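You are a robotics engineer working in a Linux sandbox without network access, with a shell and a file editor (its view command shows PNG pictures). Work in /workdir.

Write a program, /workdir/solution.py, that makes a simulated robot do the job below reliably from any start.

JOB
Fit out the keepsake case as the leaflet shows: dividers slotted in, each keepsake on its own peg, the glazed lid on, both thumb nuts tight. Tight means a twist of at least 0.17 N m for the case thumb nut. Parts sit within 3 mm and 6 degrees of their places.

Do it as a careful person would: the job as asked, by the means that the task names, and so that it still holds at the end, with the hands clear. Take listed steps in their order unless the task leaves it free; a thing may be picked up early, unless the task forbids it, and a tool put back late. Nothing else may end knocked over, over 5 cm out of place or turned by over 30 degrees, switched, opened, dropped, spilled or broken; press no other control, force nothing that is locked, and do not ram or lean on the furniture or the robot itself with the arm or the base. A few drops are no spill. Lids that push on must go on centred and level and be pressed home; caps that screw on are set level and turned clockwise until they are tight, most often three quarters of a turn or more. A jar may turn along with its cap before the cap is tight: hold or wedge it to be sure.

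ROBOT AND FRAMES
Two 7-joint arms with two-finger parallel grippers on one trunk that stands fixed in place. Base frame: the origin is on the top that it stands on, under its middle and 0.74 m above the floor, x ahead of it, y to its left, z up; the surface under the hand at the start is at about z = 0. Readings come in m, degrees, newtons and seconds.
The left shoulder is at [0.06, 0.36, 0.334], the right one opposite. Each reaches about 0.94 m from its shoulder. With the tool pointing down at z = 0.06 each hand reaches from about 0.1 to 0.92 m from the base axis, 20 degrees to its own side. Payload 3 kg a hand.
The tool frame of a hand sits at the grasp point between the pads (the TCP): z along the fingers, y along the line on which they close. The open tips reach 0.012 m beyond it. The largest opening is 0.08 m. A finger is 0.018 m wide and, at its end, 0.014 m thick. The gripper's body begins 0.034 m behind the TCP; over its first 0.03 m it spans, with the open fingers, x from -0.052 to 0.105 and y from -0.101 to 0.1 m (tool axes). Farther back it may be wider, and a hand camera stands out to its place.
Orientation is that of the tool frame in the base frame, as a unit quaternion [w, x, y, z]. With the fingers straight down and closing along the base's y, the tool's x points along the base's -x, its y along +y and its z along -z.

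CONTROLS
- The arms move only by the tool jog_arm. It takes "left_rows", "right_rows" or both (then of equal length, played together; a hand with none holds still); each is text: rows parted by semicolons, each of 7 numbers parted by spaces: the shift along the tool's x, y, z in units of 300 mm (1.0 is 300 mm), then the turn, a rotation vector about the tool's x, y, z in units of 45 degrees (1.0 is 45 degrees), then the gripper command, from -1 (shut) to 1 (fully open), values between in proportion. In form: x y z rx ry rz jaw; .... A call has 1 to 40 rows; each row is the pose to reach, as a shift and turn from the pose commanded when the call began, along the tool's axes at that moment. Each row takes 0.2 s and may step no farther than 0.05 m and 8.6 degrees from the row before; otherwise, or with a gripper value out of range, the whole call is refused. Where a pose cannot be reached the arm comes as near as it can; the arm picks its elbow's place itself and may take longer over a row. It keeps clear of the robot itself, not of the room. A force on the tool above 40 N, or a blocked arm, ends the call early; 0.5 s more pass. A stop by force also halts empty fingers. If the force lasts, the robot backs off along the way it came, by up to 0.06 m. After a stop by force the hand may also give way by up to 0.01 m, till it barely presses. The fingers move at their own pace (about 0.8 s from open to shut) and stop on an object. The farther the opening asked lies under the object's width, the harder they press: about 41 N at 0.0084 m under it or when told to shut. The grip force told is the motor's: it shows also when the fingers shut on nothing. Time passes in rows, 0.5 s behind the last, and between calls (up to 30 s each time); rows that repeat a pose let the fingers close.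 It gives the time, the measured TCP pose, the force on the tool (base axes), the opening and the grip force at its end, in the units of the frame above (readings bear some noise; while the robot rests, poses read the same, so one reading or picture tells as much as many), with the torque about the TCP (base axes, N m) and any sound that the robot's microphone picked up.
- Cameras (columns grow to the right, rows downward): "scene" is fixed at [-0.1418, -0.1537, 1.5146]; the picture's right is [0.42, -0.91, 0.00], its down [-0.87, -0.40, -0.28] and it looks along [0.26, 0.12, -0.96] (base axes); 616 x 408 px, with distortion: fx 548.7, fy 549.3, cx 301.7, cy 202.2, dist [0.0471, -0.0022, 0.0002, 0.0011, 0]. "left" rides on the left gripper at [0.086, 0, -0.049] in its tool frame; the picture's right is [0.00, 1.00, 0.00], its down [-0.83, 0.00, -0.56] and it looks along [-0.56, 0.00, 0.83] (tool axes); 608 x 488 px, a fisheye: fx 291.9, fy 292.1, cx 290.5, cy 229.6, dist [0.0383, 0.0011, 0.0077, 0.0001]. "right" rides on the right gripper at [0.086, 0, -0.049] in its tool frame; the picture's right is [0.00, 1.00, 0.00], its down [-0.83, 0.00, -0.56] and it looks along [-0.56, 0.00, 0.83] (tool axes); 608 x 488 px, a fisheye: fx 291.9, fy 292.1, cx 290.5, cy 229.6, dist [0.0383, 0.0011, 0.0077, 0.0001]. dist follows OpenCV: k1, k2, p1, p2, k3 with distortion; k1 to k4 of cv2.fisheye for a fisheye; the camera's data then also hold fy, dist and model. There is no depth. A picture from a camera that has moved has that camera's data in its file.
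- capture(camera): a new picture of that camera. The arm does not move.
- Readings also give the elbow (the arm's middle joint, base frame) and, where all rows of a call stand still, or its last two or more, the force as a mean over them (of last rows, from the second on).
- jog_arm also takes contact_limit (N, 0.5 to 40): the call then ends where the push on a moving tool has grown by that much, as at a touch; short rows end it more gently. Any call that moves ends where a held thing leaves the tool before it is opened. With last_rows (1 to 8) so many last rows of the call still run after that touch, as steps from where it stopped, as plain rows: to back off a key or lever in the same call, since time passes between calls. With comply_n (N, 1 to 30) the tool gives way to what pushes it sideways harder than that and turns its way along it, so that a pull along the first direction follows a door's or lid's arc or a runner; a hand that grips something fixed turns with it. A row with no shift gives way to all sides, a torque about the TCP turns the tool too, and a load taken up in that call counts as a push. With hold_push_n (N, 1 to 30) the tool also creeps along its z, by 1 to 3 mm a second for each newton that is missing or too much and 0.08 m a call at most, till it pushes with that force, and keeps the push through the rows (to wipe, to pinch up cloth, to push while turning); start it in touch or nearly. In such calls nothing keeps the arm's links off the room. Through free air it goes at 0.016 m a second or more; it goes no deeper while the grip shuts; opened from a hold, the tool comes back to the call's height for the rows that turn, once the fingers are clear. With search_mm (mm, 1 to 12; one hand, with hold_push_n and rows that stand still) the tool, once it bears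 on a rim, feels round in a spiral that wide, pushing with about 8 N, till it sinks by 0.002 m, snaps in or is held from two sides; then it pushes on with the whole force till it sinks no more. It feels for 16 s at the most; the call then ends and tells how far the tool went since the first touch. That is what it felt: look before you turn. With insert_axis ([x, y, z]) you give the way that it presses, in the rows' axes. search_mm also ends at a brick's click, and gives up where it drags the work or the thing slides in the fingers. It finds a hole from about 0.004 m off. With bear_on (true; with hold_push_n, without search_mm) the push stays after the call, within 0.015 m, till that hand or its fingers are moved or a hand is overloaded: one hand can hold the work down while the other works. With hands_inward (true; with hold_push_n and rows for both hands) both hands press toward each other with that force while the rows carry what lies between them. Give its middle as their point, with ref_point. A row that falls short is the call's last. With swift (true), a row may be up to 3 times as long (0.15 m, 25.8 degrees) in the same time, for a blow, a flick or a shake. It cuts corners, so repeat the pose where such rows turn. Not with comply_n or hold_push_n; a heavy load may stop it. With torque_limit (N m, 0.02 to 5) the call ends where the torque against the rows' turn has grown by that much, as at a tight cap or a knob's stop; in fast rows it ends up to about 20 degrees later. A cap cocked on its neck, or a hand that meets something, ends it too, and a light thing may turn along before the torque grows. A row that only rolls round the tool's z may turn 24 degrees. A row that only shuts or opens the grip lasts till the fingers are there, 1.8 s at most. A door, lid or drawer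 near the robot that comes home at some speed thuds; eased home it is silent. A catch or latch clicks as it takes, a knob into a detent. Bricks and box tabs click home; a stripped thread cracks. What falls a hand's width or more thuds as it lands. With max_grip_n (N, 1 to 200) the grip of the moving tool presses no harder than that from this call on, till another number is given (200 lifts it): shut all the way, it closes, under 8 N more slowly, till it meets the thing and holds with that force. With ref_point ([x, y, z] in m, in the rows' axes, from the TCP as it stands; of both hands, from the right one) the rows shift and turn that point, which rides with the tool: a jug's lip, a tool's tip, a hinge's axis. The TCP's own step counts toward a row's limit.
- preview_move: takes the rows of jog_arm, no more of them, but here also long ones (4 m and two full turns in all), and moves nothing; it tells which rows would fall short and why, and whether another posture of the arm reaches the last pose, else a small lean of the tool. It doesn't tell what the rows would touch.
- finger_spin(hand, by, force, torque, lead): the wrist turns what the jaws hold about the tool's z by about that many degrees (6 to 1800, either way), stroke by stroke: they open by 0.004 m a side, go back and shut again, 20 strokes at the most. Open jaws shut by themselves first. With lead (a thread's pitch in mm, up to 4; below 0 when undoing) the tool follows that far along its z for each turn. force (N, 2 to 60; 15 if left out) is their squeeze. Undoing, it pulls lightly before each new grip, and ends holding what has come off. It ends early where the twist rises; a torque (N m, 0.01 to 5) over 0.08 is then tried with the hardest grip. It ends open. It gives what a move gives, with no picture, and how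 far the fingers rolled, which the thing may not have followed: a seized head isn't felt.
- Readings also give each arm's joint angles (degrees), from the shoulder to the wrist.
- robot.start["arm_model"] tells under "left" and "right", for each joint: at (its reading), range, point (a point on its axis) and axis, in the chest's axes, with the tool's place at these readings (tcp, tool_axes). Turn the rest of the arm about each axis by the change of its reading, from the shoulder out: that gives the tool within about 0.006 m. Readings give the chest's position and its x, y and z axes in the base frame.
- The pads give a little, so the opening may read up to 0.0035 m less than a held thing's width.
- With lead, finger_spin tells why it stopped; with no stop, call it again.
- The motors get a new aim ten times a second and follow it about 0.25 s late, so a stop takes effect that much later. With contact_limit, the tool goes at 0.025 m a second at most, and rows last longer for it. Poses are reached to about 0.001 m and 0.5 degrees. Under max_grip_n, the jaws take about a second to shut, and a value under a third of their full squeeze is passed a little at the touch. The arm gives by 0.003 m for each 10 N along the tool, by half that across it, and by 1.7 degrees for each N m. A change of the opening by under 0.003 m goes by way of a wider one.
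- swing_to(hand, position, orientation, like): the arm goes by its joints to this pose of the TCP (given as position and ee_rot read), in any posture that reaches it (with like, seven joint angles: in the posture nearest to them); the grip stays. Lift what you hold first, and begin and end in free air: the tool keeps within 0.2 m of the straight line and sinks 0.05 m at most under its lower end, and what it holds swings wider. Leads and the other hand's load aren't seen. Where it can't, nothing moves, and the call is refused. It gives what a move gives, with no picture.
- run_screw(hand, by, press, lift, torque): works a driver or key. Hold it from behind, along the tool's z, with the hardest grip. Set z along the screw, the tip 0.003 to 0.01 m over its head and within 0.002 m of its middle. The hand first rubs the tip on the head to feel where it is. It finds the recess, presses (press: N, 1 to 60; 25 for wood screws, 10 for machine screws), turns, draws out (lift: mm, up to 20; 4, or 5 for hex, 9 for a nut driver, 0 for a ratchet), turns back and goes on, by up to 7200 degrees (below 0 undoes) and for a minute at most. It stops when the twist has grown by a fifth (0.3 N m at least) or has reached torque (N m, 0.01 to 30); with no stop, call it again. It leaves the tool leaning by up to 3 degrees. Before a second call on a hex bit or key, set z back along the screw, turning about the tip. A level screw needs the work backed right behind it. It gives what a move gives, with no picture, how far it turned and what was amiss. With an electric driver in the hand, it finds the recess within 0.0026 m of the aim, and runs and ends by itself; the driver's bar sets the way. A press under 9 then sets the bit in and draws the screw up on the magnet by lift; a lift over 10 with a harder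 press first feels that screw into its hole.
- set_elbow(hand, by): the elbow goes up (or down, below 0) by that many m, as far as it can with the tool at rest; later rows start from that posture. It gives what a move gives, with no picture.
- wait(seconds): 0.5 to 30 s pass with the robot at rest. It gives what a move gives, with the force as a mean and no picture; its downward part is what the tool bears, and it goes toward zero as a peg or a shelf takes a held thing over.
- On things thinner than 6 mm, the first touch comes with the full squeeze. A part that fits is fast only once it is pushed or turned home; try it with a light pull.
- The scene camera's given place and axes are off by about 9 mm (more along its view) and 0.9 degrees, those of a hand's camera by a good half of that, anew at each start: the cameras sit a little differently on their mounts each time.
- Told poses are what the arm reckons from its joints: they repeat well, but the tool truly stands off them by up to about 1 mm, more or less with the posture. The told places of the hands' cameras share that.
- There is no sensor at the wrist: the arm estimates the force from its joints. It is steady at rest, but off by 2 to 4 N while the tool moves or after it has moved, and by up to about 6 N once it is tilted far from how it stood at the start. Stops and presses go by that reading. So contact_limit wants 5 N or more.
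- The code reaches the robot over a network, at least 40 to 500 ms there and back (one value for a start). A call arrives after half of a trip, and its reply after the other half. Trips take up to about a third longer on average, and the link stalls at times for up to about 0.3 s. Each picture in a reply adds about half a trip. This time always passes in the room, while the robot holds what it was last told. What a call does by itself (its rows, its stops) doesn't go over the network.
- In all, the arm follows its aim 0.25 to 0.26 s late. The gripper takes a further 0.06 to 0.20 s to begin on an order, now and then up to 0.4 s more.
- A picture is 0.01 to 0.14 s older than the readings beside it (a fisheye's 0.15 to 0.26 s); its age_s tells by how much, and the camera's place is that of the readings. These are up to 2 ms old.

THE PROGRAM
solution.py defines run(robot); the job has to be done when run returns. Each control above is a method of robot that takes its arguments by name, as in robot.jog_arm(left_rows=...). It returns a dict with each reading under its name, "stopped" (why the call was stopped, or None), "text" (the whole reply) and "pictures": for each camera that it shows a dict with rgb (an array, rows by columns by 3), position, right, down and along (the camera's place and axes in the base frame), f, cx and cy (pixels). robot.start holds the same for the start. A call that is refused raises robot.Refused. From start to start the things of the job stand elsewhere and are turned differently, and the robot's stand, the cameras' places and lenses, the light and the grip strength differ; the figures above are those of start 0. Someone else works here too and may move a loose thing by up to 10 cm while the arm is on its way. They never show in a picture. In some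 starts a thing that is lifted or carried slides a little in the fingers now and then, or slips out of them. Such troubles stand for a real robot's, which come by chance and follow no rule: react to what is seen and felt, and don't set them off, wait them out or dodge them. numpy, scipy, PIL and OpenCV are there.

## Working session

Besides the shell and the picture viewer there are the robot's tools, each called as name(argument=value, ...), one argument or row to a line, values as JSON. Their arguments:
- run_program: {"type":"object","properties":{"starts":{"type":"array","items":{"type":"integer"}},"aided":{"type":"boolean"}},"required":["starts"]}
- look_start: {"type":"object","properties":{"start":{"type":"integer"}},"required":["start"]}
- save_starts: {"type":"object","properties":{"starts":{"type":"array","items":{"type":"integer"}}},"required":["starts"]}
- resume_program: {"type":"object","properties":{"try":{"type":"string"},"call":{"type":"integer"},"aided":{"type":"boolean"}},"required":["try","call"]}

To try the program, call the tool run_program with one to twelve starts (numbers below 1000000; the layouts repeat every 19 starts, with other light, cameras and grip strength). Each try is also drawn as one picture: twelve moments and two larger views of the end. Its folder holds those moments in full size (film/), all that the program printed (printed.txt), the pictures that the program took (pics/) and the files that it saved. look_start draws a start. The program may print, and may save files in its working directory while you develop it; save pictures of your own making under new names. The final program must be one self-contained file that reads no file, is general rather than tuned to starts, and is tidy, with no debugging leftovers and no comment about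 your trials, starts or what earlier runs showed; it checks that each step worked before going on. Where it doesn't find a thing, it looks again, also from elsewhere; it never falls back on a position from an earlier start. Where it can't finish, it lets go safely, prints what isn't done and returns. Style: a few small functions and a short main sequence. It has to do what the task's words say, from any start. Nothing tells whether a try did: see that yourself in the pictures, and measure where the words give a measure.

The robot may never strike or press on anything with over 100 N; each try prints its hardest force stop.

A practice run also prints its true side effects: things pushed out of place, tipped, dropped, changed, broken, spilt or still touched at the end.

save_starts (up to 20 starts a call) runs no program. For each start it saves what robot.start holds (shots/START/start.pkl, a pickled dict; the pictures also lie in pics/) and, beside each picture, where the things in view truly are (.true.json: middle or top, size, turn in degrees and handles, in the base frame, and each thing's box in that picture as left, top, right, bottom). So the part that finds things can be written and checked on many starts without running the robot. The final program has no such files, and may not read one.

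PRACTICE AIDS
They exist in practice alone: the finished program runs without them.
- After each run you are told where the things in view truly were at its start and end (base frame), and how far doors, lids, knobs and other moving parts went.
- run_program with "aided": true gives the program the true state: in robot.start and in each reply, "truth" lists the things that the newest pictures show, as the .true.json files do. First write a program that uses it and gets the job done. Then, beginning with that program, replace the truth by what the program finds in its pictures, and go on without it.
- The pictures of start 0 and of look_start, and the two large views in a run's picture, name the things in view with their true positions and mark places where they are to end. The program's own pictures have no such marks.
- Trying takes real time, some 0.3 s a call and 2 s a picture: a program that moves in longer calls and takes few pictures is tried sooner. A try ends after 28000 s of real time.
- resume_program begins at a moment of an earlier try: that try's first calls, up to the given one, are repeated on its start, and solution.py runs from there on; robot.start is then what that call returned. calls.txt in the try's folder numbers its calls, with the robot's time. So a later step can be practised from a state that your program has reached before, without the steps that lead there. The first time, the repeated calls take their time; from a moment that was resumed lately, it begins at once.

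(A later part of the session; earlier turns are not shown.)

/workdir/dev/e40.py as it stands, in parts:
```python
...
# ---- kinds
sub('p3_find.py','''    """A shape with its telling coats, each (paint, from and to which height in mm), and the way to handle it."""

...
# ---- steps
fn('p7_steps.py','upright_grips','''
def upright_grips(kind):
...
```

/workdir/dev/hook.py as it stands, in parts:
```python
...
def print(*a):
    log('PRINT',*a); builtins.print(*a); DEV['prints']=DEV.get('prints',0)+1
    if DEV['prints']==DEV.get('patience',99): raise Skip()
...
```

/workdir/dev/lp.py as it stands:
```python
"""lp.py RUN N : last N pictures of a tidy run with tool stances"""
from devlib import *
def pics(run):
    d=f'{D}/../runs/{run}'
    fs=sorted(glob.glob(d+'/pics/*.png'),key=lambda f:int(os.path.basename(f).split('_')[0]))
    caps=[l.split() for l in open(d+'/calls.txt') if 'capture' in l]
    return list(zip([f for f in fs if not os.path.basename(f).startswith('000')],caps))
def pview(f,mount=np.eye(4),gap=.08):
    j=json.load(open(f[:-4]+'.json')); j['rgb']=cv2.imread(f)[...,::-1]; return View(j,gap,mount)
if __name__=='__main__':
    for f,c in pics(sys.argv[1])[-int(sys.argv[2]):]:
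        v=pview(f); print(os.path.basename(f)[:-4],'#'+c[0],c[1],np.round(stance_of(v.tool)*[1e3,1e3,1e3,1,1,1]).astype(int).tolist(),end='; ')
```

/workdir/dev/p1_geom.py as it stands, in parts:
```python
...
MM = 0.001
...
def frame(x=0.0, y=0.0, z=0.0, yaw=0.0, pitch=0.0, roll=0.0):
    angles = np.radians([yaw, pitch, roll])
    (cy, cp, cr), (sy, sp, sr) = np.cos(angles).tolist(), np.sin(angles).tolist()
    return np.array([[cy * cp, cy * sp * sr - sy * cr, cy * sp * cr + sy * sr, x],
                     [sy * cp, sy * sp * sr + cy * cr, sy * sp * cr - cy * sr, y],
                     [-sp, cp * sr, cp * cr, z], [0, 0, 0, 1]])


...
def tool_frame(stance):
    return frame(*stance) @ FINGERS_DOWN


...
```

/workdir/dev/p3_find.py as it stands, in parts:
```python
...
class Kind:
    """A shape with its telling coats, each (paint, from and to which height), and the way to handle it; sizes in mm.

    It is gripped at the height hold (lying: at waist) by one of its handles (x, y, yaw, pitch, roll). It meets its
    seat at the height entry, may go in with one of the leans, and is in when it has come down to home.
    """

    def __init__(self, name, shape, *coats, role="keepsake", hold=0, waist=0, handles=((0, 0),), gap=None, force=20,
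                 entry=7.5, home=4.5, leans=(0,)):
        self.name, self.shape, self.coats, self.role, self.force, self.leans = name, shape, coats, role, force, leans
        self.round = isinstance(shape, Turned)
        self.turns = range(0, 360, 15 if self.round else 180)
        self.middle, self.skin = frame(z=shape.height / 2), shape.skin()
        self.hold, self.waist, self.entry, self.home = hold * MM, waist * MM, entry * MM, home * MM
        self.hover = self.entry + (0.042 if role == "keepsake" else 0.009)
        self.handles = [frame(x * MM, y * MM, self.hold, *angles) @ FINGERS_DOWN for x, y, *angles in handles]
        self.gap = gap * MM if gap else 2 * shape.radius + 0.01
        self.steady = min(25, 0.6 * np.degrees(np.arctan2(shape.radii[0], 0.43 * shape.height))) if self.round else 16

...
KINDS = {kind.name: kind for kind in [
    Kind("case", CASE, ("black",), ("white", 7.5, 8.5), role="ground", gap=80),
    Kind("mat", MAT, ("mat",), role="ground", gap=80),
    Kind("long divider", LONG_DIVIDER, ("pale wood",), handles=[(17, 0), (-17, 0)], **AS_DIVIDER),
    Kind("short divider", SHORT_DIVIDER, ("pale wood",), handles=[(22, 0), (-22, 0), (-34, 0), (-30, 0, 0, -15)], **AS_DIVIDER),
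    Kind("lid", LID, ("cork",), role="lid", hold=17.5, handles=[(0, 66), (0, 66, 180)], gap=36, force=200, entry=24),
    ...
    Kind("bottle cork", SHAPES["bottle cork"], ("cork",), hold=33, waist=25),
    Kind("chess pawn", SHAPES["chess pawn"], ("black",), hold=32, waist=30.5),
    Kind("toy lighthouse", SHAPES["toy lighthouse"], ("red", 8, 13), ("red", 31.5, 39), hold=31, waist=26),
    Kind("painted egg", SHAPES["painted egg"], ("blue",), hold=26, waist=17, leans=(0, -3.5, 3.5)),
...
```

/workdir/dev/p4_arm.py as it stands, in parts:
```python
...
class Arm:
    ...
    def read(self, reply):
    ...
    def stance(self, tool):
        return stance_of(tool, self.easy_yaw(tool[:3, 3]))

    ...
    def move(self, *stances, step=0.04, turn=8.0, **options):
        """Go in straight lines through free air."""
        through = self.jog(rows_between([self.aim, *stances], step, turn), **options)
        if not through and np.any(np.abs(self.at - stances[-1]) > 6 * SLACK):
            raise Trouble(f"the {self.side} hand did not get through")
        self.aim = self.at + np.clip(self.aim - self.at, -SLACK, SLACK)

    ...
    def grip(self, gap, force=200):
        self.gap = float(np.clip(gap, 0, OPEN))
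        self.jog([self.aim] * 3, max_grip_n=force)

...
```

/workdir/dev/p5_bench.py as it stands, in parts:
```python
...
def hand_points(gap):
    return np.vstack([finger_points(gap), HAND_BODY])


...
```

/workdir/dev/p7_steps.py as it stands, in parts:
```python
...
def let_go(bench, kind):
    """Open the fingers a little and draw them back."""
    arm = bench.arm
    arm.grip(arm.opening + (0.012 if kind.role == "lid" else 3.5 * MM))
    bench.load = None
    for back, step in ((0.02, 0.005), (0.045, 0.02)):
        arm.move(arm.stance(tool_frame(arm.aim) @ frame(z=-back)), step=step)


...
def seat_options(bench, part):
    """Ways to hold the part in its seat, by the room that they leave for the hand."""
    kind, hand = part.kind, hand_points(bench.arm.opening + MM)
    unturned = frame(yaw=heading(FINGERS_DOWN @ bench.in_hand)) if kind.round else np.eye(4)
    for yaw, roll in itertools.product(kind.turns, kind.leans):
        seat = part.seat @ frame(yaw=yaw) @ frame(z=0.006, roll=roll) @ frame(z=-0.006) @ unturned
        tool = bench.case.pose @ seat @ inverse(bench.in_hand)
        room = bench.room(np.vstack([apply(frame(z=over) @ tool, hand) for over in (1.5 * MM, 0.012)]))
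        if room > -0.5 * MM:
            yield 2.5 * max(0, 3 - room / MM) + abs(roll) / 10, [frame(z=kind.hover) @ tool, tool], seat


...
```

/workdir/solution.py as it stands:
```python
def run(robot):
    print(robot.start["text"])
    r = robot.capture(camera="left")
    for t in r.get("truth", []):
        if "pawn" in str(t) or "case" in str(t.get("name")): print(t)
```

resume_program(
  try="038_start3013",
  call=391,
  aided=true,
)

```text
start 3013: the program ran to its end; ended at 756 s after 1 calls; force stops 0; side effects: kc pawn is still touched; picture: runs/039_start3013/film.png
truly, at the start (base frame, m): keepsake case middle [0.407, 0.215, 0.046], turned -90.0 degrees; long divider middle [0.289, 0.215, 0.022], turned -90.0 degrees; short divider middle [0.242, 0.295, 0.022], turned -90.0 degrees; short divider middle [0.242, 0.135, 0.022], turned -90.0 degrees; short divider middle [0.197, 0.215, 0.022], turned -90.0 degrees; urchin shell middle [0.294, -0.182, 0.011], turned -57.0 degrees; pine cone middle [0.2, -0.162, 0.019], turned -21.0 degrees; thread reel middle [0.242, -0.062, 0.025], turned 47.0 degrees; table bell middle [0.19, 0.11, 0.027], turned 32.0 degrees; bottle cork middle [0.55, -0.096, 0.018], turned -162.0 degrees; chess pawn middle [0.188, -0.097, 0.028], turned -152.0 degrees; toy lighthouse middle [0.454, -0.014, 0.028], turned -36.0 degrees; painted egg middle [0.409, -0.109, 0.026], turned 112.0 degrees; glazed case lid middle [0.288, 0.536, 0.017], turned 150.0 degrees; case thumb nut middle [0.43, -0.177, 0.005], turned 146.0 degrees; case thumb nut middle [0.352, -0.175, 0.005], turned -77.0 degrees
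truly, at the end (base frame, m): keepsake case middle [0.405, 0.216, 0.046], turned -89.0 degrees; long divider middle [0.405, 0.216, 0.03], turned -89.0 degrees; short divider middle [0.406, 0.154, 0.03], turned 1.0 degrees; short divider middle [0.405, 0.278, 0.03], turned 0.0 degrees; short divider middle [0.405, 0.215, 0.03], turned 1.0 degrees; urchin shell middle [0.435, 0.309, 0.028], turned 34.0 degrees; pine cone middle [0.435, 0.247, 0.036], turned 84.0 degrees; thread reel middle [0.437, 0.185, 0.033], turned 123.0 degrees; table bell middle [0.436, 0.123, 0.035], turned -12.0 degrees; bottle cork middle [0.374, 0.308, 0.035], turned -116.0 degrees; chess pawn middle [0.374, 0.247, 0.036], turned -136.0 degrees; toy lighthouse middle [0.454, -0.014, 0.028], turned -36.0 degrees; painted egg middle [0.409, -0.109, 0.026], turned 112.0 degrees; case thumb nut middle [0.43, -0.177, 0.005], turned 146.0 degrees; case thumb nut middle [0.352, -0.175, 0.005], turned -77.0 degrees; keepsake project board middle [0.347, 0.215, 0.01], turned -90.0 degrees
time_s: 755.3
left_position: [0.3741, 0.2465, 0.0469]
left_ee_rot: [-0.001, 0.604, 0.797, 0.001]
left_contact_force: [0.1, -0.4, 2.1]
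left_wrist_torque: [-0.18, 0.11, 0.26]
left_opening: 0.0149
left_grip_force: 17.4
left_joint angles: [61.2, 13.2, -29.4, 162.6, 46.4, 8.7, -87.9]
left_elbow: [0.1641, 0.255, 0.625]
right_position: [0.4504, -0.6203, 0.3798]
right_ee_rot: [0.001, 0.001, 1.0, 0.003]
right_contact_force: [-0.7, -0.5, 1.8]
right_wrist_torque: [0.11, -0.14, 0.05]
right_opening: 0.08
right_grip_force: 0.0
right_joint angles: [33.6, -32.1, -57.7, 126.9, -27.6, 73.6, -11.2]
right_elbow: [-0.0099, -0.4899, 0.6249]
left joints allow a turn about the tool's z of: [200.0, -230.0]
chest position: [-0.0002, -0.0001, 0.3339]
chest axes: [[1.0, 0.0, 0.0], [0.0, 1.0, 0.0], [0.0, 0.0, 1.0]]
{'name': 'keepsake case', 'centre': [0.405, 0.216, 0.046], 'size': [0.288, 0.148, 0.073], 'yaw': -89.0, 'tilt': 0, 'foot_top_z': [0.009, 0.082]}
{'name': 'chess pawn', 'centre': [0.374, 0.247, 0.036], 'size': [0.026, 0.026, 0.038], 'yaw': -136.0, 'tilt': 1, 'foot_top_z': [0.017, 0.055]}
{'name': 'glazed case lid', 'centre': [0.288, 0.536, 0.017], 'size': [0.288, 0.148, 0.016], 'yaw': 150.0, 'tilt': 0, 'foot_top_z': [0.009, 0.025]}
{'name': 'case thumb nut', 'centre': [0.43, -0.177, 0.005], 'size': [0.025, 0.025, 0.01], 'yaw': 146.0, 'tilt': 0, 'foot_top_z': [0.0, 0.01]}
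{'name': 'case thumb nut', 'centre': [0.352, -0.175, 0.005], 'size': [0.025, 0.025, 0.01], 'yaw': -77.0, 'tilt': 0, 'foot_top_z': [0.0, 0.01]}
```

```bash
cd /workdir/dev; grep -n "chess pawn" -B12 -A12 p1_geom.py | sed -n 1,60p; cat > x9.py <<'E'


def run(robot):
    arm = Arm(robot, "left")
    def show(tag):
        r = robot.capture(camera="left")
        print(tag, np.round(arm.at * [1e3,1e3,1e3,1,1,1], 1), arm.opening, r["left_contact_force"], r["left_grip_force"], [(t["centre"], t["tilt"]) for t in r["truth"] if "pawn" in t["name"]])
    show("start")
    arm.grip(arm.opening + 3.5 * MM)
    show("open")
    for k in range(4):
        arm.move(arm.stance(tool_frame(arm.aim) @ frame(z=-0.005)), step=0.005)
        show("up")
    arm.move(arm.stance(tool_frame(arm.aim) @ frame(z=-0.045)), step=0.02)
    show("up")
E
cat p[0-9]_*.py x9.py > ../solution.py
```

```text
199-LEAFLET = Block((100, 0, 200, 420, 0, 323))
200-WALL = Assembly((Block((272, 0, 200, 3000, 0, 900)), frame()), (Block((254, 0, 200, 3000, 175, 900)), frame()))
201-ARM_BASE = Assembly((Turned((78, 0), (72, 140), (65, 200), (65, 420)), frame()),
202-                    (Block((-80, 0, 150, 190, 0, 120)), frame()))
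203-MAST = [(Turned((50, 0), (50, 43), (42, 44), (42, 87)), frame()), (Block((-12, 0, 180, 56, 87, 112)), frame()),
204-        (Turned((25, 112), (25, 600)), frame(-0.02))]
205-SHAPES = {
206-    "urchin shell": Turned((8.5, 0), (13.5, 3.4), (15, 7), (15, 11.3), (13.3, 16.4), (9.2, 19.7), (3, 22)),
207-    "pine cone": Turned((7, 0), (11, 4.7), (13.4, 13.6), (12.4, 21.2), (8.1, 30), (3.1, 37)),
208-    "thread reel": Turned((11.3, 0), (12.8, 1.3), (12.8, 3), (12.1, 3.3), (12.1, 28.7), (12.8, 29), (12.8, 30.7), (11.3, 32)),
209-    "table bell": Turned((13.7, 0), (14, 1.2), (11.2, 4.5), (9.8, 17.5), (3, 23.5), (2.8, 29), (4.6, 31.1), (1.8, 36)),
210-    "bottle cork": Turned((11.9, 0), (10.4, 18.1), (13.4, 20.9), (13.6, 29.3), (7.8, 35)),
211:    "chess pawn": Turned((12.3, 0), (12.9, 6.5), (7.5, 10.5), (4.8, 22), (9.8, 23.3), (5.4, 24.5), (8.1, 30.5),
212-                         (7.2, 35.5), (2.5, 38)),
213-    "toy lighthouse": Turned((12.3, 0), (8.6, 25.5), (10.5, 25.8), (10.5, 27), (6.4, 27.2), (7.1, 31.8), (0.7, 38)),
214-    "painted egg": Turned((5.9, 0), (10.4, 3.5), (12.4, 8.2), (13.2, 14.8), (12.3, 21.3), (9.7, 27.8), (5.7, 32.6), (1, 35)),
215-    "thumb nut": Turned((11.5, 0), (12.3, 0.8), (12.3, 9.2), (11.5, 10)),
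216-}
```

resume_program(
  try="038_start3013",
  call=391,
  aided=true,
)

```text
start 3013: the program crashed; ended at 756 s after 1 calls; force stops 0; side effects: kc pawn is still touched; picture: runs/040_start3013/film.png
truly, at the start (base frame, m): keepsake case middle [0.407, 0.215, 0.046], turned -90.0 degrees; long divider middle [0.289, 0.215, 0.022], turned -90.0 degrees; short divider middle [0.242, 0.295, 0.022], turned -90.0 degrees; short divider middle [0.242, 0.135, 0.022], turned -90.0 degrees; short divider middle [0.197, 0.215, 0.022], turned -90.0 degrees; urchin shell middle [0.294, -0.182, 0.011], turned -57.0 degrees; pine cone middle [0.2, -0.162, 0.019], turned -21.0 degrees; thread reel middle [0.242, -0.062, 0.025], turned 47.0 degrees; table bell middle [0.19, 0.11, 0.027], turned 32.0 degrees; bottle cork middle [0.55, -0.096, 0.018], turned -162.0 degrees; chess pawn middle [0.188, -0.097, 0.028], turned -152.0 degrees; toy lighthouse middle [0.454, -0.014, 0.028], turned -36.0 degrees; painted egg middle [0.409, -0.109, 0.026], turned 112.0 degrees; glazed case lid middle [0.288, 0.536, 0.017], turned 150.0 degrees; case thumb nut middle [0.43, -0.177, 0.005], turned 146.0 degrees; case thumb nut middle [0.352, -0.175, 0.005], turned -77.0 degrees
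truly, at the end (base frame, m): keepsake case middle [0.405, 0.216, 0.046], turned -89.0 degrees; long divider middle [0.405, 0.216, 0.03], turned -89.0 degrees; short divider middle [0.406, 0.154, 0.03], turned 1.0 degrees; short divider middle [0.405, 0.278, 0.03], turned 0.0 degrees; short divider middle [0.405, 0.215, 0.03], turned 1.0 degrees; urchin shell middle [0.435, 0.309, 0.028], turned 34.0 degrees; pine cone middle [0.435, 0.247, 0.036], turned 84.0 degrees; thread reel middle [0.437, 0.185, 0.033], turned 123.0 degrees; table bell middle [0.436, 0.123, 0.035], turned -12.0 degrees; bottle cork middle [0.374, 0.308, 0.035], turned -116.0 degrees; chess pawn middle [0.374, 0.247, 0.036], turned -136.0 degrees; toy lighthouse middle [0.454, -0.014, 0.028], turned -36.0 degrees; painted egg middle [0.409, -0.109, 0.026], turned 112.0 degrees; case thumb nut middle [0.43, -0.177, 0.005], turned 146.0 degrees; case thumb nut middle [0.352, -0.175, 0.005], turned -77.0 degrees; keepsake project board middle [0.347, 0.215, 0.01], turned -90.0 degrees
Traceback (most recent call last):
  File "solution.py", line 1460, in run
    show("start")
    ~~~~^^^^^^^^^
  File "solution.py", line 1459, in show
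    print(tag, np.round(arm.at * [1e3,1e3,1e3,1,1,1], 1), arm.opening, r["left_contact_force"], r["left_grip_force"], [(t["centre"], t["tilt"]) for t in r["truth"] if "pawn" in t["name"]])
                                                                       ~^^^^^^^^^^^^^^^^^^^^^^
KeyError: 'left_contact_force'
```

```bash
cd /workdir/dev; cat > x9.py <<'E'


def run(robot):
    arm = Arm(robot, "left")
    def show(tag):
        r = robot.capture(camera="left")
        print(tag, np.round(arm.at * [1e3,1e3,1e3,1,1,1], 1), arm.opening, [(t["centre"], t["tilt"]) for t in r["truth"] if "pawn" in t["name"]])
    arm.grip(arm.opening + 3.5 * MM)
    show("open")
    arm.move(arm.stance(tool_frame(arm.aim) @ frame(z=-0.02)), step=0.005)
    show("up")
    arm.move(arm.stance(tool_frame(arm.aim) @ frame(z=-0.045)), step=0.02)
    show("up")
    arm.grip(0.05)
    show("wide")
E
cat p[0-9]_*.py x9.py > ../solution.py; cd ../runs/038_start3009; cat printed.txt; grep -n -i "force\|stop" calls.txt | head; cd ../../dev; cat p6_survey.py
```

```text
No look from there: the right hand did not get through
The case is fitted out.


# ---------------------------------------------------------------- looking round

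LOOKOUTS = [
    {"left": [(0.44, 0.45, 0.30, 0, 25), (0.42, 0.15, 0.30, 0, 25), (0.30, 0.0, 0.30, -10, 35)],
     "right": [(0.49, -0.17, 0.30, 0, 25), (0.30, -0.08, 0.30, 10, 35), (0.30, 0.12, 0.30, 10, 35)]},
    {"left": [(0.36, 0.55, 0.24, 30, 25), (0.52, 0.48, 0.24, 0, 0), (0.42, 0.22, 0.22, -30, 25), (0.20, 0.08, 0.22, -80, 15)],
     "right": [(0.54, -0.28, 0.22, 45, 0), (0.40, -0.30, 0.22, 0, 25), (0.42, 0.0, 0.22, 30, 25), (0.20, -0.08, 0.22, 80, 15)]},
]


def look_from(bench, options, toll=None):
    """A list with the view from the best of the options, or an empty one."""
    try:
        bench.choose(options, toll, OPEN)
        return [bench.arm.look()]
    except Trouble as trouble:
        print("No look from there:", trouble)
        return []


def tour(bench, stances):
    return [view for tool in map(tool_frame, stances) for view in look_from(bench, [(bench.cramp([tool], OPEN), [tool], None)])]


def search(bench, thing, sights, *hints):
    """Look for a thing at the hints and all over the table; its pose becomes None if it is not to be seen."""
    kind, thing.pose = thing.kind, None
    free = (spot for spot in likely_spots(kind, sights)
            if not kind.round or bench.clearance(spot[:3, 3]) > 4 * MM and on_table(spot, sights))
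    found = [examine(kind, spot, sights, bench.ground, bench.obstacles()) for spot in (*hints, *itertools.islice(free, 4))]
    thing.pose = max(found, key=lambda each: each[0])[1]
    thing.doubtful = thing.pose is not None and kind.round and (lean(thing.pose) > 1 or on_edge(thing.pose, bench.ground))


def calibrate(bench, views):
    """Learn how the working arm's camera sits on its mount, from pictures of the case."""
    arm, kind, case = bench.arm, bench.case.kind, bench.case.pose
    if case is None:
        sights = [Sight(view, bench.fixtures) for view in views]
        rough = [rough_poses(kind, spot, sights, bench.ground)[0] for spot in itertools.islice(likely_spots(kind, sights), 3)]
        case = level(max(rough, key=lambda each: each.gain).pose, MAT_Z)
    (x, y), side = case[:2, 3], -arm.sign
    stances = [(x + 0.04, y, 0.2, 0, 15), (x + 0.01, y, 0.11, 0, 10), (x, y + side * 0.045, 0.12, side * 90),
               (x - 0.02, y, 0.11, side * 180)]
    arm.mount, case = fit_mount(views + tour(bench, stances), case)
    bench.place_case(case @ frame(yaw=180 * (np.sin(np.radians(heading(case))) > 0)))
    for view in views:
        view.camera = view.told @ arm.mount


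def find_mat(bench, views):
    """Find the mat, and with it the leaflet and the wall behind it."""
    kind, sights = KINDS["mat"], [Sight(view, bench.obstacles()) for view in views]
    rough, = rough_poses(kind, next(likely_spots(kind, sights)), sights, lambda points: 0)
    bench.mat = fit(MAT, level(rough.pose, 0), views, (8, 8, 0.1), (0.01, 0.01, 2), (12, 4, 1), bench.obstacles()).pose
    behind = frame(*bench.mat[:2, 3], 0, wrap(heading(bench.mat), 180)) @ frame(0.1855)
    bench.fixtures.append((LEAFLET, behind @ frame(z=0.005, pitch=30)))
    bench.walls.append((WALL, behind))


def make_out(bench, views):
    """Find the case, and all loose parts that do not show where they were."""
    if bench.mat is None:
        find_mat(bench, views)
    sights = [Sight(view, bench.fixtures, bench.mat) for view in views]
    before = bench.case.pose
    search(bench, bench.case, sights)
    cases = [fit(bench.outfit(), level(pose, MAT_Z), views, (3, 3, 0.5), (0.1, 0.1, 1))
             for pose in (before, bench.case.pose) if pose is not None]
    bench.place_case(max(cases, key=lambda case: case.support).pose)
    for part in bench.parts:
        if part.pose is not None and not part.seated and likeness(part.kind, part.pose[None], sights)[1] < 0.3:
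            part.pose = None
    for sight, (shape, pose) in itertools.product(sights, bench.obstacles()[len(bench.fixtures):]):
        sight.cover(shape, pose)
    missing = [part for part in bench.parts if part.pose is None]
    for part in sorted(missing, key=lambda part: -len(part.kind.skin) * (not part.kind.round)):
        search(bench, part, sights)
        for sight in sights if part.pose is not None else ():
            sight.cover(part.shape, part.pose)


def forget(bench):
    for part in bench.parts:
        part.pose = part.pose if part.seated else None


def survey(bench):
    """Look over the table with both hands; if something is missing, look from elsewhere and begin afresh."""
    views, bench.unsure = [], False
    for _ in LOOKOUTS:
        lookouts = LOOKOUTS[bench.surveys % len(LOOKOUTS)]
        bench.surveys += 1
        if views:
            forget(bench)
        for arm in sorted(bench.arms, key=lambda arm: arm is not bench.arm):
            bench.use(arm)
            seen = tour(bench, lookouts[arm.side])
            if arm.mount is None:
                calibrate(bench, seen)
            views += seen
        make_out(bench, views)
        if all(part.pose is not None for part in bench.parts):
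            return


def note_holders(bench):
    """The dividers stand in little blocks that stay behind."""
    for part in bench.parts:
        if "divider" in part.name and part.pose is not None:
            bench.fixtures += [(HOLDER, part.pose @ frame(side * 0.72 * part.shape.halves[0, 0])) for side in (-1, 1)]


def viewpoints(bench, part, views):
    """Places from which to look at a part, the cheaper the more they differ from those of the views so far."""
    for yaw, (pitch, back) in itertools.product(range(0, 360, 30), ((0, 0.07), (-15, 0.07), (20, 0.07), (-32, 0.1), (-20, 0.16))):
        tool = tool_frame([*(part.pose @ part.kind.middle)[:3, 3], yaw, pitch]) @ frame(z=-back)
        seen = sum(max(0, 1 - apart(tool @ CAMERA_MOUNT, view.told)[0] / 0.16) for view in views)
        yield bench.cramp([tool], OPEN) + 4 * bench.hidden(part, tool) + 6 * seen + abs(pitch) / 60 + 20 * back, [tool], None


def look_closer(bench, part):
    """Look from three sides at where a small part was, and find anew where and how it rests."""
    views, before = [], part.pose @ part.kind.middle
    for toll in (either_arm, None, None):
        views += look_from(bench, viewpoints(bench, part, views), toll)
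    if views:
        search(bench, part, [Sight(view, bench.obstacles(part), bench.mat) for view in views], before)
    part.doubtful = part.doubtful and apart(before, part.pose @ part.kind.middle)[0] > 0.03


def locate(bench, part):
    """Make sure where and how a part rests; tells whether it was found."""
    if part.doubtful and not part.kind.round:
        part.pose = None
    for _ in range(4):
        if part.pose is None or bench.unsure:
            survey(bench)
        if part.pose is not None and part.doubtful:
            look_closer(bench, part)
        if part.pose is not None and not part.doubtful:
            return True
    return False
```

resume_program(
  try="038_start3013",
  call=391,
  aided=true,
)

```text
start 3013: the program ran to its end; ended at 764 s after 8 calls; force stops 0; side effects: none; picture: runs/041_start3013/film.png
truly, at the start (base frame, m): keepsake case middle [0.407, 0.215, 0.046], turned -90.0 degrees; long divider middle [0.289, 0.215, 0.022], turned -90.0 degrees; short divider middle [0.242, 0.295, 0.022], turned -90.0 degrees; short divider middle [0.242, 0.135, 0.022], turned -90.0 degrees; short divider middle [0.197, 0.215, 0.022], turned -90.0 degrees; urchin shell middle [0.294, -0.182, 0.011], turned -57.0 degrees; pine cone middle [0.2, -0.162, 0.019], turned -21.0 degrees; thread reel middle [0.242, -0.062, 0.025], turned 47.0 degrees; table bell middle [0.19, 0.11, 0.027], turned 32.0 degrees; bottle cork middle [0.55, -0.096, 0.018], turned -162.0 degrees; chess pawn middle [0.188, -0.097, 0.028], turned -152.0 degrees; toy lighthouse middle [0.454, -0.014, 0.028], turned -36.0 degrees; painted egg middle [0.409, -0.109, 0.026], turned 112.0 degrees; glazed case lid middle [0.288, 0.536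, 0.017], turned 150.0 degrees; case thumb nut middle [0.43, -0.177, 0.005], turned 146.0 degrees; case thumb nut middle [0.352, -0.175, 0.005], turned -77.0 degrees
truly, at the end (base frame, m): keepsake case middle [0.405, 0.216, 0.046], turned -89.0 degrees; long divider middle [0.405, 0.216, 0.03], turned -89.0 degrees; short divider middle [0.406, 0.154, 0.03], turned 1.0 degrees; short divider middle [0.405, 0.278, 0.03], turned 0.0 degrees; short divider middle [0.405, 0.215, 0.03], turned 1.0 degrees; urchin shell middle [0.435, 0.309, 0.028], turned 34.0 degrees; pine cone middle [0.435, 0.247, 0.036], turned 84.0 degrees; thread reel middle [0.437, 0.185, 0.033], turned 123.0 degrees; table bell middle [0.436, 0.124, 0.035], turned -12.0 degrees; bottle cork middle [0.374, 0.308, 0.035], turned -116.0 degrees; chess pawn middle [0.371, 0.232, 0.027], turned -104.0 degrees; toy lighthouse middle [0.454, -0.014, 0.028], turned -36.0 degrees; painted egg middle [0.409, -0.109, 0.026], turned 112.0 degrees; glazed case lid middle [0.288, 0.536, 0.017], turned 150.0 degrees; case thumb nut middle [0.43, -0.177, 0.005], turned 146.0 degrees; case thumb nut middle [0.352, -0.175, 0.005], turned -77.0 degrees
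open [ 3.743e+02  2.468e+02  4.680e+01 -7.420e+01  2.000e-01 -1.000e-01] 0.018 [([0.374, 0.247, 0.036], 0)]
up [ 3.739e+02  2.468e+02  6.620e+01 -7.430e+01  2.000e-01  0.000e+00] 0.018 [([0.373, 0.247, 0.053], 10)]
up [ 3.740e+02  2.471e+02  1.110e+02 -7.420e+01  3.000e-01  0.000e+00] 0.018 [([0.373, 0.247, 0.098], 11)]
wide [ 3.742e+02  2.468e+02  1.109e+02 -7.430e+01  2.000e-01  0.000e+00] 0.0499 [([0.371, 0.232, 0.027], 100)]
```

```bash
cd /workdir/dev; python - <<'E'
import re
def rep(f,a,b):
    s=open(f).read(); assert s.count(a)==1,(f,a,s.count(a)); open(f,'w').write(s.replace(a,b))
rep('p3_find.py','''    seat at the height entry, may go in with one of the leans, and is in when it has come down to home.
''','''    seat at the height entry, may go in with one of the leans, and is in when it has come down to home. The fingers
    have to open past the width of its collar before they rise.
''')
rep('p3_find.py','entry=7.5, home=4.5, leans=(0,)):','entry=7.5, home=4.5, leans=(0,), collar=0):')
rep('p3_find.py','self.hold, self.waist, self.entry, self.home = hold * MM, waist * MM, entry * MM, home * MM',
 'self.hold, self.waist, self.entry, self.home, self.collar = np.array([hold, waist, entry, home, collar]) * MM')
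rep('p3_find.py','hold=32, waist=30.5)','hold=32, waist=30.5, collar=19.6)')
rep('p3_find.py','hold=31, waist=26)','hold=31, waist=26, collar=21)')
rep('p7_steps.py','arm.grip(arm.opening + (0.012 if kind.role == "lid" else 3.5 * MM))','arm.grip(max(arm.opening + (0.012 if kind.role == "lid" else 3.5 * MM), kind.collar + 3 * MM))')
E
cat > x9.py <<'E'


def run(robot):
    arm = Arm(robot, "left")
    def show(tag):
        r = robot.capture(camera="left")
        print(tag, np.round(arm.at * [1e3,1e3,1e3,1,1,1], 1).tolist(), arm.opening, [(t["centre"], t["tilt"]) for t in r["truth"] if "pawn" in t["name"]])
    class B: pass
    b = B(); b.arm = arm
    let_go(b, KINDS["chess pawn"])
    show("up")
    arm.grip(0.05)
    show("wide")
E
cat p[0-9]_*.py x9.py > ../solution.py; cd ../runs/038_start3009; python - <<'E'
L=[l.split() for l in open('calls.txt') if l.split() and l.split()[0].isdigit()]
s=''
for l in L: s+={'jog_arm':'j','preview_move':'p','wait':'w','capture':'C','swing_to':'S','finger_spin':'F'}.get(l[3],'?')
for k in range(0,len(s),100): print(k+1,s[k:k+100])
E
cd ../../dev; export OMP_NUM_THREADS=1 OPENBLAS_NUM_THREADS=1; python lp.py 038_start3009 200 | tr ';' '\n' | head -22; cat p5_bench.py
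```

```text
1 jjSjjSpjwCpjwCpjwCpjwCpjwCpjwCpjwCjSpjwCpjwCpjwCpjwCpjwCpjwCpjwCjSpjjpwCjwCjwCjjjjpjpwCjjjjjjjwCpjpw
101 CjwCjwCjjjjpjpwCjjjjjjjwCpjpwCjwCjwCjjjjpjpwCjjjjjjjwCpjpwCjwCjwCjjjjpjpwCjjjjjjjwCjjSpjpwCjwCjwCjjj
201 jjpjpwCjjjpjpwCjjjjjjwCjSpjjwCpjwCpjwCpjpwCjwCjwCjjjjjpjpwCjjjjjjwCpjwCpjwCppppjwCpjpwCjwCjwCjjjjjpj
301 pjjjjjSpjwCpjwCpjwCpjpwCjwCjwCjjjjjpjpjjjjpjwCpjwCpjwCpjpwCjwCjwCjjjjjpjpwCjjjjjjwCpjpwCjwCjwCjjjjjp
401 jpwCjjjjjjwCpjwCpjwCpjwCpjpwCjwCjwCjjjjjpjpwCjjjjjjwCpjpwCjwCjwCjjjjjpjpwCjjjpjpwCjjjjjjwCpjwCpjwCpp
501 pjwCpjpwCjwCjwCjjjjjpjpwCjjjjjjwCjSpjjpwCjwCjwCjjjjjpjpjjjjpjwCpjwCpppppjppppppppppppppjjjjjjjSpjpwC
601 jwCjwCjjjjjpjpwCjjjjjjwCpjpwCjwCjwCjjjjjpjpwCjjjjjjjwCpjpwCjwCjwCjjjjjpjpwCjjFwCjFwCjFwCjFwCjjjjjwCj
701 SpjjpwCjwCjwCjjjjjpjpjjjjpjwCpjwCppppjwCjSpjpwCjwCjwCjjjjjpjpwCjjFwCjFwCjFwCjFwCjFwCjjjjjwCjS
013_right #10 20.2 [488, -171, 300, 0, 25, 0]
 018_right #14 24.1 [299, -81, 300, 10, 35, 0]
 022_right #18 28.1 [299, 120, 300, 10, 35, 0]
 027_right #22 33.1 [446, 229, 200, 0, 15, 0]
 032_right #26 36.7 [416, 229, 110, 0, 10, 0]
 037_right #30 42.4 [406, 274, 120, 90, 0, 0]
 042_right #34 47.8 [385, 229, 111, 180, 0, 0]
 049_left #40 68.6 [440, 450, 300, 0, 25, 0]
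 054_left #44 73.1 [418, 150, 300, 0, 25, 0]
 059_left #48 77.1 [300, 1, 301, -10, 35, 0]
 064_left #52 81.4 [448, 215, 200, 0, 15, 0]
 068_left #56 85.0 [418, 216, 110, 0, 10, 0]
 073_left #60 90.8 [408, 169, 120, -90, 0, 0]
 078_left #64 96.2 [388, 215, 110, 180, 0, 0]
 088_right #72 146.4 [290, 233, 149, 90, 0, 0]
 091_right #75 150.1 [289, 233, 74, 90, 0, 0]
 095_right #78 154.5 [289, 233, 35, 90, 0, 0]
 105_right #87 165.4 [407, 232, 94, 90, -1, 0]
 116_right #96 189.8 [407, 232, 106, 90, 0, 0]
 121_right #101 194.4 [197, 236, 144, 90, 0, 0]
 125_right #104 198.0 [197, 237, 74, 90, 0, 0]
 128_right #107 202.3 [197, 237, 34, 90, 0, 0]


# ---------------------------------------------------------------- the bench and the room on it

WRIST = Turned(*[(50, z) for z in range(-300, -100, 24)])
HAND_BODY = np.vstack([Block(box).skin(spacing * MM) for *box, spacing in [
    (0, 0, 30, 202, -36, -34, 5), (0, 0, 44, 202, -105, -44, 10), (-38, 0, 28, 32, -46, -45, 5),
    (84, 0, 22, 26, -51, -50, 5), (26.5, 0, 157, 30, -100, -64, 12)]] + [WRIST.skin()])
# The arms keep the hands, all but the fingers, out of these zones round their bases and round the mast.
BASE_ZONE, MAST_ZONE = Turned((104, 0), (104, 900)), Turned((66, 0), (66, 35), (53, 36), (53, 900))
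Move = namedtuple("Move", "cost arm stances plan")


def finger_points(gap):
    z, x, side, out = np.meshgrid(np.linspace(-0.033, 0.012, 16), (-0.009, 0, 0.009), (-1, 1), (0, 0.5, 1), indexing="ij")
    return np.stack([x, side * (gap / 2 + out * finger_thickness(z)), z], axis=-1).reshape(-1, 3)


def hand_points(gap):
    return np.vstack([finger_points(gap), HAND_BODY])


def alike(stance, other):
    """1 for equal stances, falling toward 0 as they differ."""
    return np.exp(-np.sum(((stance - other) / [0.03, 0.03, 0.03, 30, 15, 15]) ** 2))


def either_arm(arm, plan):
    """A toll that favours no arm."""
    return 0


def distinct(moves):
    """The moves, without those that end much like an earlier one."""
    while moves:
        best = moves[0]
        yield best
        moves = [move for move in moves if move.arm is not best.arm or alike(move.stances[-1], best.stances[-1]) < 0.82]


class Thing:
    """A loose thing with its seat in the case; its pose is None while nobody knows where it is."""

    def __init__(self, name, seat=None):
        self.name, self.kind, self.shape, self.seat = name, KINDS[name], KINDS[name].shape, seat
        self.pose, self.misses = None, 0
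        self.doubtful, self.seated, self.slack = False, False, False


class Bench:
    """Both arms and all that stands on the table. One arm works at a time; the other is parked."""

    def __init__(self, robot, parts):
        self.robot, self.parts = robot, parts
        self.arms = [Arm(robot, "left"), Arm(robot, "right")]
        self.case, self.mat, self.walls = Thing("case"), None, []
        self.fixtures = MAST + [(ARM_BASE, frame(*arm.shoulder)) for arm in self.arms]
        self.zones = [(MAST_ZONE, [-0.02, 0, 0]), *[(BASE_ZONE, [*arm.shoulder, 0]) for arm in self.arms]]
        self.load, self.in_hand, self.width, self.taken_at = None, None, 0.0, None
        self.unsure, self.surveys = False, 0
        self.chosen, self.failed = [], []

    def place_case(self, pose):
        self.case.pose = level(pose, MAT_Z)
        for part in self.parts:
            if part.seated:
                part.pose = self.case.pose @ part.seat

    def outfit(self):
        """The case with the dividers and the lid that it has so far."""
        return Assembly((CASE, frame()), *[(part.shape, part.seat) for part in self.parts if part.seated and not part.kind.round])

    def obstacles(self, without=None):
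        things = [thing for thing in (self.case, *self.parts) if thing.pose is not None]
        studs = [] if self.case.pose is None else [(STUDS, self.case.pose)]
        return self.fixtures + studs + [(thing.shape, thing.pose) for thing in things if thing not in (without, self.load)]

    def in_front(self, of):
        """What may hide a part of a thing."""
        return self.obstacles(of) + [(MAT, self.mat @ frame(z=-MM))]

    def ground(self, points):
        """The height of the mat or the table under points."""
        if self.mat is None:
            return MAT_Z
        return MAT_Z * np.all(np.abs(apply(inverse(self.mat), points)[..., :2]) < MAT.halves[0, :2], axis=-1)

    def clearance(self, points, without=None):
        return Assembly(*self.obstacles(without), *self.walls).distance(points)

    def room(self, points, without=None, zoned=True):
        """How far points stay from all that stands about; below zero if they touch it or the ground."""
        if np.any(points[:, 2] < self.ground(points) + 0.4 * MM):
            return -1.0
        outside = min(zone.distance(points - middle).min() for zone, middle in self.zones) if zoned else np.inf
        return outside if outside < 0 else min(4 * outside, self.clearance(points, without).min())

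    def cramp(self, tools, gap, without=None):
        """A cost for how tight it gets for the hand at these tool frames."""
        room = np.inf
        for points, zoned in ((HAND_BODY, True), (finger_points(gap), False)):
            room = min(room, self.room(np.vstack([apply(tool, points) for tool in tools]), without, zoned))
            if room <= MM:
                return np.inf
        return 4 * np.exp(-room / 0.006)

    def hidden(self, part, tool):
        """Whether something stands between the camera and the part's foot."""
        line = np.linspace((part.pose @ part.kind.middle)[:3, 3], (tool @ CAMERA_MOUNT)[:3, 3], 30)
        return self.clearance(line, part).min() < 0.012

    def route(self, arm, stance):
        """The lowest roomy way for the hand and its load to go up, over, and down to stance."""
        points = hand_points(arm.gap)[::2]
        if self.load:
            points = np.vstack([points, apply(self.in_hand, self.load.kind.skin[::3])])
        ways = []
        for height, turn_first in itertools.product((0.12, 0.16, 0.22, 0.29, 0.36), (None, True, False)):
            start, end = (raised(at, max(0, height - at[2])) for at in (arm.aim, stance))
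            bend = start if turn_first is None else np.r_[start[:3], end[3:]] if turn_first else np.r_[end[:3], start[3:]]
            way = arm.arc(start, bend) + arm.arc(bend, end)
            lack = sum(max(0, 0.012 - self.room(apply(tool_frame(row), points))) for row in rows_between(way, 0.05, 15))
            ways.append((lack, way + [stance]))
            if not lack:
                break
        return min(ways, key=lambda way: way[0])[1]

    def park(self):
        """Take the working arm out of the way, which also untwists it."""
        arm = self.arm
        if np.allclose(arm.at[:3], arm.rest[:3], atol=0.005):
            return
        for high_enough in (0.25, 0.22, 0.18, 0.14):
            if arm.jog(rows_between([arm.aim, *self.route(arm, arm.rest)], 0.04, 8)) or arm.at[2] > high_enough:
                return arm.tuck()
            into_the_open = 0.06 * unit(np.array([0.35 - arm.aim[0], 0, 0.33 - arm.aim[2], 0, 0, 0]))
            arm.jog(rows_between([arm.aim, arm.aim + into_the_open], 0.02, 8), contact_limit=10)
        raise Trouble(f"the {arm.side} hand is stuck")

    def use(self, arm):
        if arm is not self.arm:
            self.park()
            self.arm = arm

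    def choose(self, options, toll=None, gap=None):
        """Of options (cost, tool frames to pass, plan), go to the start of the best one that an arm can do.

        With toll(arm, plan), a further cost, either arm may be used; without it, the working arm goes on.
        Moves that are like one which has failed come later.
        """
        moves = []
        for (cost, tools, plan), arm in itertools.product(options, self.arms if toll else [self.arm]):
            stances = [arm.stance(tool) for tool in tools]
            cost += max(arm.strain(stance) for stance in stances) + (toll(arm, plan) if toll else 0)
            cost += sum(5 * alike(stances[-1], move.stances[-1]) for move in self.failed if move.arm is arm)
            moves.append(Move(cost + 0.7 * (arm is not self.arm), arm, stances, plan))
        moves = sorted((move for move in moves if move.cost < 50), key=lambda move: move.cost)
        for afresh in (self.arm.contorted and not self.load, True) if moves else ():
            if afresh:
                self.park()
            for move in itertools.islice(distinct(moves), 25):
                self.use(move.arm)
                move.arm.gap = gap or move.arm.gap
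                route = self.route(move.arm, move.stances[0])
                if move.arm.reaches(route + move.stances):
                    self.chosen = [move]
                    move.arm.move(*route)
                    if len(move.stances) == 1 or move.arm.reaches(move.stances):
                        return move
        raise NoRoom("no hand finds room to get there")
```

resume_program(
  try="038_start3013",
  call=391,
  aided=true,
)

```text
start 3013: the program ran to its end; ended at 763 s after 6 calls; force stops 0; side effects: none; picture: runs/042_start3013/film.png
truly, at the start (base frame, m): keepsake case middle [0.407, 0.215, 0.046], turned -90.0 degrees; long divider middle [0.289, 0.215, 0.022], turned -90.0 degrees; short divider middle [0.242, 0.295, 0.022], turned -90.0 degrees; short divider middle [0.242, 0.135, 0.022], turned -90.0 degrees; short divider middle [0.197, 0.215, 0.022], turned -90.0 degrees; urchin shell middle [0.294, -0.182, 0.011], turned -57.0 degrees; pine cone middle [0.2, -0.162, 0.019], turned -21.0 degrees; thread reel middle [0.242, -0.062, 0.025], turned 47.0 degrees; table bell middle [0.19, 0.11, 0.027], turned 32.0 degrees; bottle cork middle [0.55, -0.096, 0.018], turned -162.0 degrees; chess pawn middle [0.188, -0.097, 0.028], turned -152.0 degrees; toy lighthouse middle [0.454, -0.014, 0.028], turned -36.0 degrees; painted egg middle [0.409, -0.109, 0.026], turned 112.0 degrees; glazed case lid middle [0.288, 0.536, 0.017], turned 150.0 degrees; case thumb nut middle [0.43, -0.177, 0.005], turned 146.0 degrees; case thumb nut middle [0.352, -0.175, 0.005], turned -77.0 degrees
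truly, at the end (base frame, m): keepsake case middle [0.404, 0.216, 0.046], turned -89.0 degrees; long divider middle [0.404, 0.216, 0.03], turned -89.0 degrees; short divider middle [0.405, 0.154, 0.03], turned 1.0 degrees; short divider middle [0.404, 0.278, 0.03], turned 1.0 degrees; short divider middle [0.404, 0.216, 0.03], turned 1.0 degrees; urchin shell middle [0.434, 0.309, 0.028], turned 34.0 degrees; pine cone middle [0.434, 0.247, 0.036], turned 85.0 degrees; thread reel middle [0.436, 0.185, 0.033], turned 124.0 degrees; table bell middle [0.436, 0.124, 0.035], turned -12.0 degrees; bottle cork middle [0.372, 0.308, 0.035], turned -116.0 degrees; chess pawn middle [0.372, 0.246, 0.036], turned -137.0 degrees; toy lighthouse middle [0.454, -0.014, 0.028], turned -36.0 degrees; painted egg middle [0.409, -0.109, 0.026], turned 112.0 degrees; glazed case lid middle [0.288, 0.536, 0.017], turned 150.0 degrees; case thumb nut middle [0.43, -0.177, 0.005], turned 146.0 degrees; case thumb nut middle [0.352, -0.175, 0.005], turned -77.0 degrees
up [374.6, 247.2, 111.2, -74.2, 0.3, 0.0] 0.0229 [([0.372, 0.246, 0.036], 0)]
wide [374.7, 247.0, 111.1, -74.3, 0.2, 0.0] 0.0499 [([0.372, 0.246, 0.036], 0)]
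```

```bash
cd /workdir/dev; python - <<'E'
def rep(f,a,b):
    s=open(f).read(); assert s.count(a)==1,(f,a,s.count(a)); open(f,'w').write(s.replace(a,b))
rep('p7_steps.py','kind, hand = part.kind, hand_points(bench.arm.opening + MM)','kind, hand = part.kind, hand_points(max(bench.arm.opening, part.kind.collar) + MM)')
E
export OMP_NUM_THREADS=1 OPENBLAS_NUM_THREADS=1; python lp.py 038_start3009 200 | tr ';' '\n' | awk '{c=substr($2,2)+0; if (c>530 && c<615) print}'; sed -n 565,598p ../runs/038_start3009/calls.txt | tr '\n' ';'
cat > ../solution.py <<'E'
def run(robot):
    print(robot.start["text"])
    for c in ("right", "scene"):
        r = robot.capture(camera=c)
E
```

```text
 581_left #533 944.1 [377, 185, 113, -45, 0, 0]
 589_right #541 966.0 [184, 231, 125, 150, -21, 0]
 592_right #544 969.5 [163, 244, 60, 150, -21, 0]
 596_right #547 973.8 [151, 251, 24, 150, -21, 0]
 612_right #563 1002.9 [220, 0, 97, 120, 0, 0]
 616_right #567 1009.1 [204, -9, 94, 30, -15, 0]
 650_left #600 1044.5 [221, 0, 144, -120, 0, 0]
 653_left #603 1047.9 [223, -2, 74, -120, 0, 0]
 656_left #606 1052.3 [223, -2, 34, -120, 0, 0]
565 1007.5 s jog_arm;566 1008.8 s wait;567 1009.1 s capture;568 1009.8 s preview_move;569 1010.0 s preview_move;570 1010.3 s preview_move;571 1010.6 s preview_move;572 1010.9 s preview_move;573 1015.5 s jog_arm;574 1017.7 s preview_move;575 1018.0 s preview_move;576 1018.2 s preview_move;577 1018.5 s preview_move;578 1018.8 s preview_move;579 1019.2 s preview_move;580 1019.5 s preview_move;581 1019.7 s preview_move;582 1020.0 s preview_move;583 1020.3 s preview_move;584 1020.6 s preview_move;585 1020.9 s preview_move;586 1021.2 s preview_move;587 1021.5 s preview_move;588 1023.2 s jog_arm;589 1024.2 s jog_arm;590 1025.7 s jog_arm;591 1026.6 s jog_arm;592 1027.8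 s jog_arm;593 1028.8 s jog_arm;594 1030.0 s jog_arm;595 1034.7 s swing_to;596 1035.1 s preview_move;597 1042.6 s jog_arm;598 1042.9 s preview_move;
```

resume_program(
  try="038_start3009",
  call=573,
  aided=true,
)

```text
start 3009: the program ran to its end; ended at 1016 s after 2 calls; force stops 0; side effects: none; picture: runs/043_start3009/film.png
truly, at the start (base frame, m): keepsake case middle [0.407, 0.215, 0.046], turned -90.0 degrees; long divider middle [0.289, 0.215, 0.022], turned -90.0 degrees; short divider middle [0.242, 0.295, 0.022], turned -90.0 degrees; short divider middle [0.242, 0.135, 0.022], turned -90.0 degrees; short divider middle [0.197, 0.215, 0.022], turned -90.0 degrees; urchin shell middle [0.589, -0.084, 0.011], turned -168.0 degrees; pine cone middle [0.265, -0.128, 0.028], turned 176.0 degrees; thread reel middle [0.127, -0.027, 0.013], turned -101.0 degrees; table bell middle [0.247, -0.172, 0.018], turned -100.0 degrees; bottle cork middle [0.185, -0.133, 0.027], turned -91.0 degrees; chess pawn middle [0.22, 0.035, 0.028], turned 51.0 degrees; toy lighthouse middle [0.515, -0.119, 0.028], turned 159.0 degrees; painted egg middle [0.152, 0.25, 0.017], turned -76.0 degrees; glazed case lid middle [0.386, 0.544, 0.017], turned -64.0 degrees; case thumb nut middle [0.118, -0.113, 0.005], turned -60.0 degrees; case thumb nut middle [0.09, 0.214, 0.005], turned -16.0 degrees
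truly, at the end (base frame, m): keepsake case middle [0.406, 0.216, 0.046], turned -90.0 degrees; long divider middle [0.406, 0.216, 0.03], turned -90.0 degrees; short divider middle [0.406, 0.153, 0.03], turned -180.0 degrees; short divider middle [0.406, 0.216, 0.03], turned 0.0 degrees; short divider middle [0.406, 0.277, 0.03], turned 0.0 degrees; urchin shell middle [0.437, 0.309, 0.028], turned -168.0 degrees; pine cone middle [0.437, 0.246, 0.036], turned -50.0 degrees; thread reel middle [0.436, 0.185, 0.033], turned -19.0 degrees; table bell middle [0.436, 0.123, 0.035], turned -101.0 degrees; bottle cork middle [0.375, 0.308, 0.035], turned 13.0 degrees; chess pawn middle [0.375, 0.247, 0.036], turned 96.0 degrees; toy lighthouse middle [0.375, 0.184, 0.036], turned -171.0 degrees; painted egg middle [0.221, -0.001, 0.026], turned -106.0 degrees; glazed case lid middle [0.386, 0.544, 0.017], turned -64.0 degrees; case thumb nut middle [0.118, -0.113, 0.005], turned -60.0 degrees; case thumb nut middle [0.09, 0.214, 0.005], turned -16.0 degrees
time_s: 1015.5
left_position: [0.4504, 0.62, 0.3803]
left_ee_rot: [0.0, 0.0, 1.0, -0.002]
left_contact_force: [-0.2, -0.5, 0.4]
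left_wrist_torque: [-0.05, 0.23, -0.13]
left_opening: 0.0503
left_grip_force: 0.0
left_joint angles: [33.9, -32.4, -57.8, 126.9, -28.0, 73.8, -11.0]
left_elbow: [-0.0109, 0.4919, 0.6241]
right_position: [0.2521, -0.002, 0.118]
right_ee_rot: [-0.088, 0.91, -0.341, -0.22]
right_contact_force: [2.4, -1.2, 0.6]
right_wrist_torque: [0.16, 0.16, 0.18]
right_opening: 0.08
right_grip_force: 0.1
right_joint angles: [11.1, 32.0, 36.7, 123.6, -163.5, -32.7, 70.7]
right_elbow: [0.2699, -0.2678, 0.5671]
right hand out of reach, approached as far as the arm can: row 18 (row 18: joint 5, 6 at its end (1 is at the shoulder); short by 0.005 m and 7.0 degrees)
right joints allow a turn about the tool's z of: [50.0, -280.0]
chest position: [0.0001, 0.0, 0.3339]
chest axes: [[1.0, 0.0, 0.0], [0.0, 1.0, 0.0], [0.0, 0.0, 1.0]]
```

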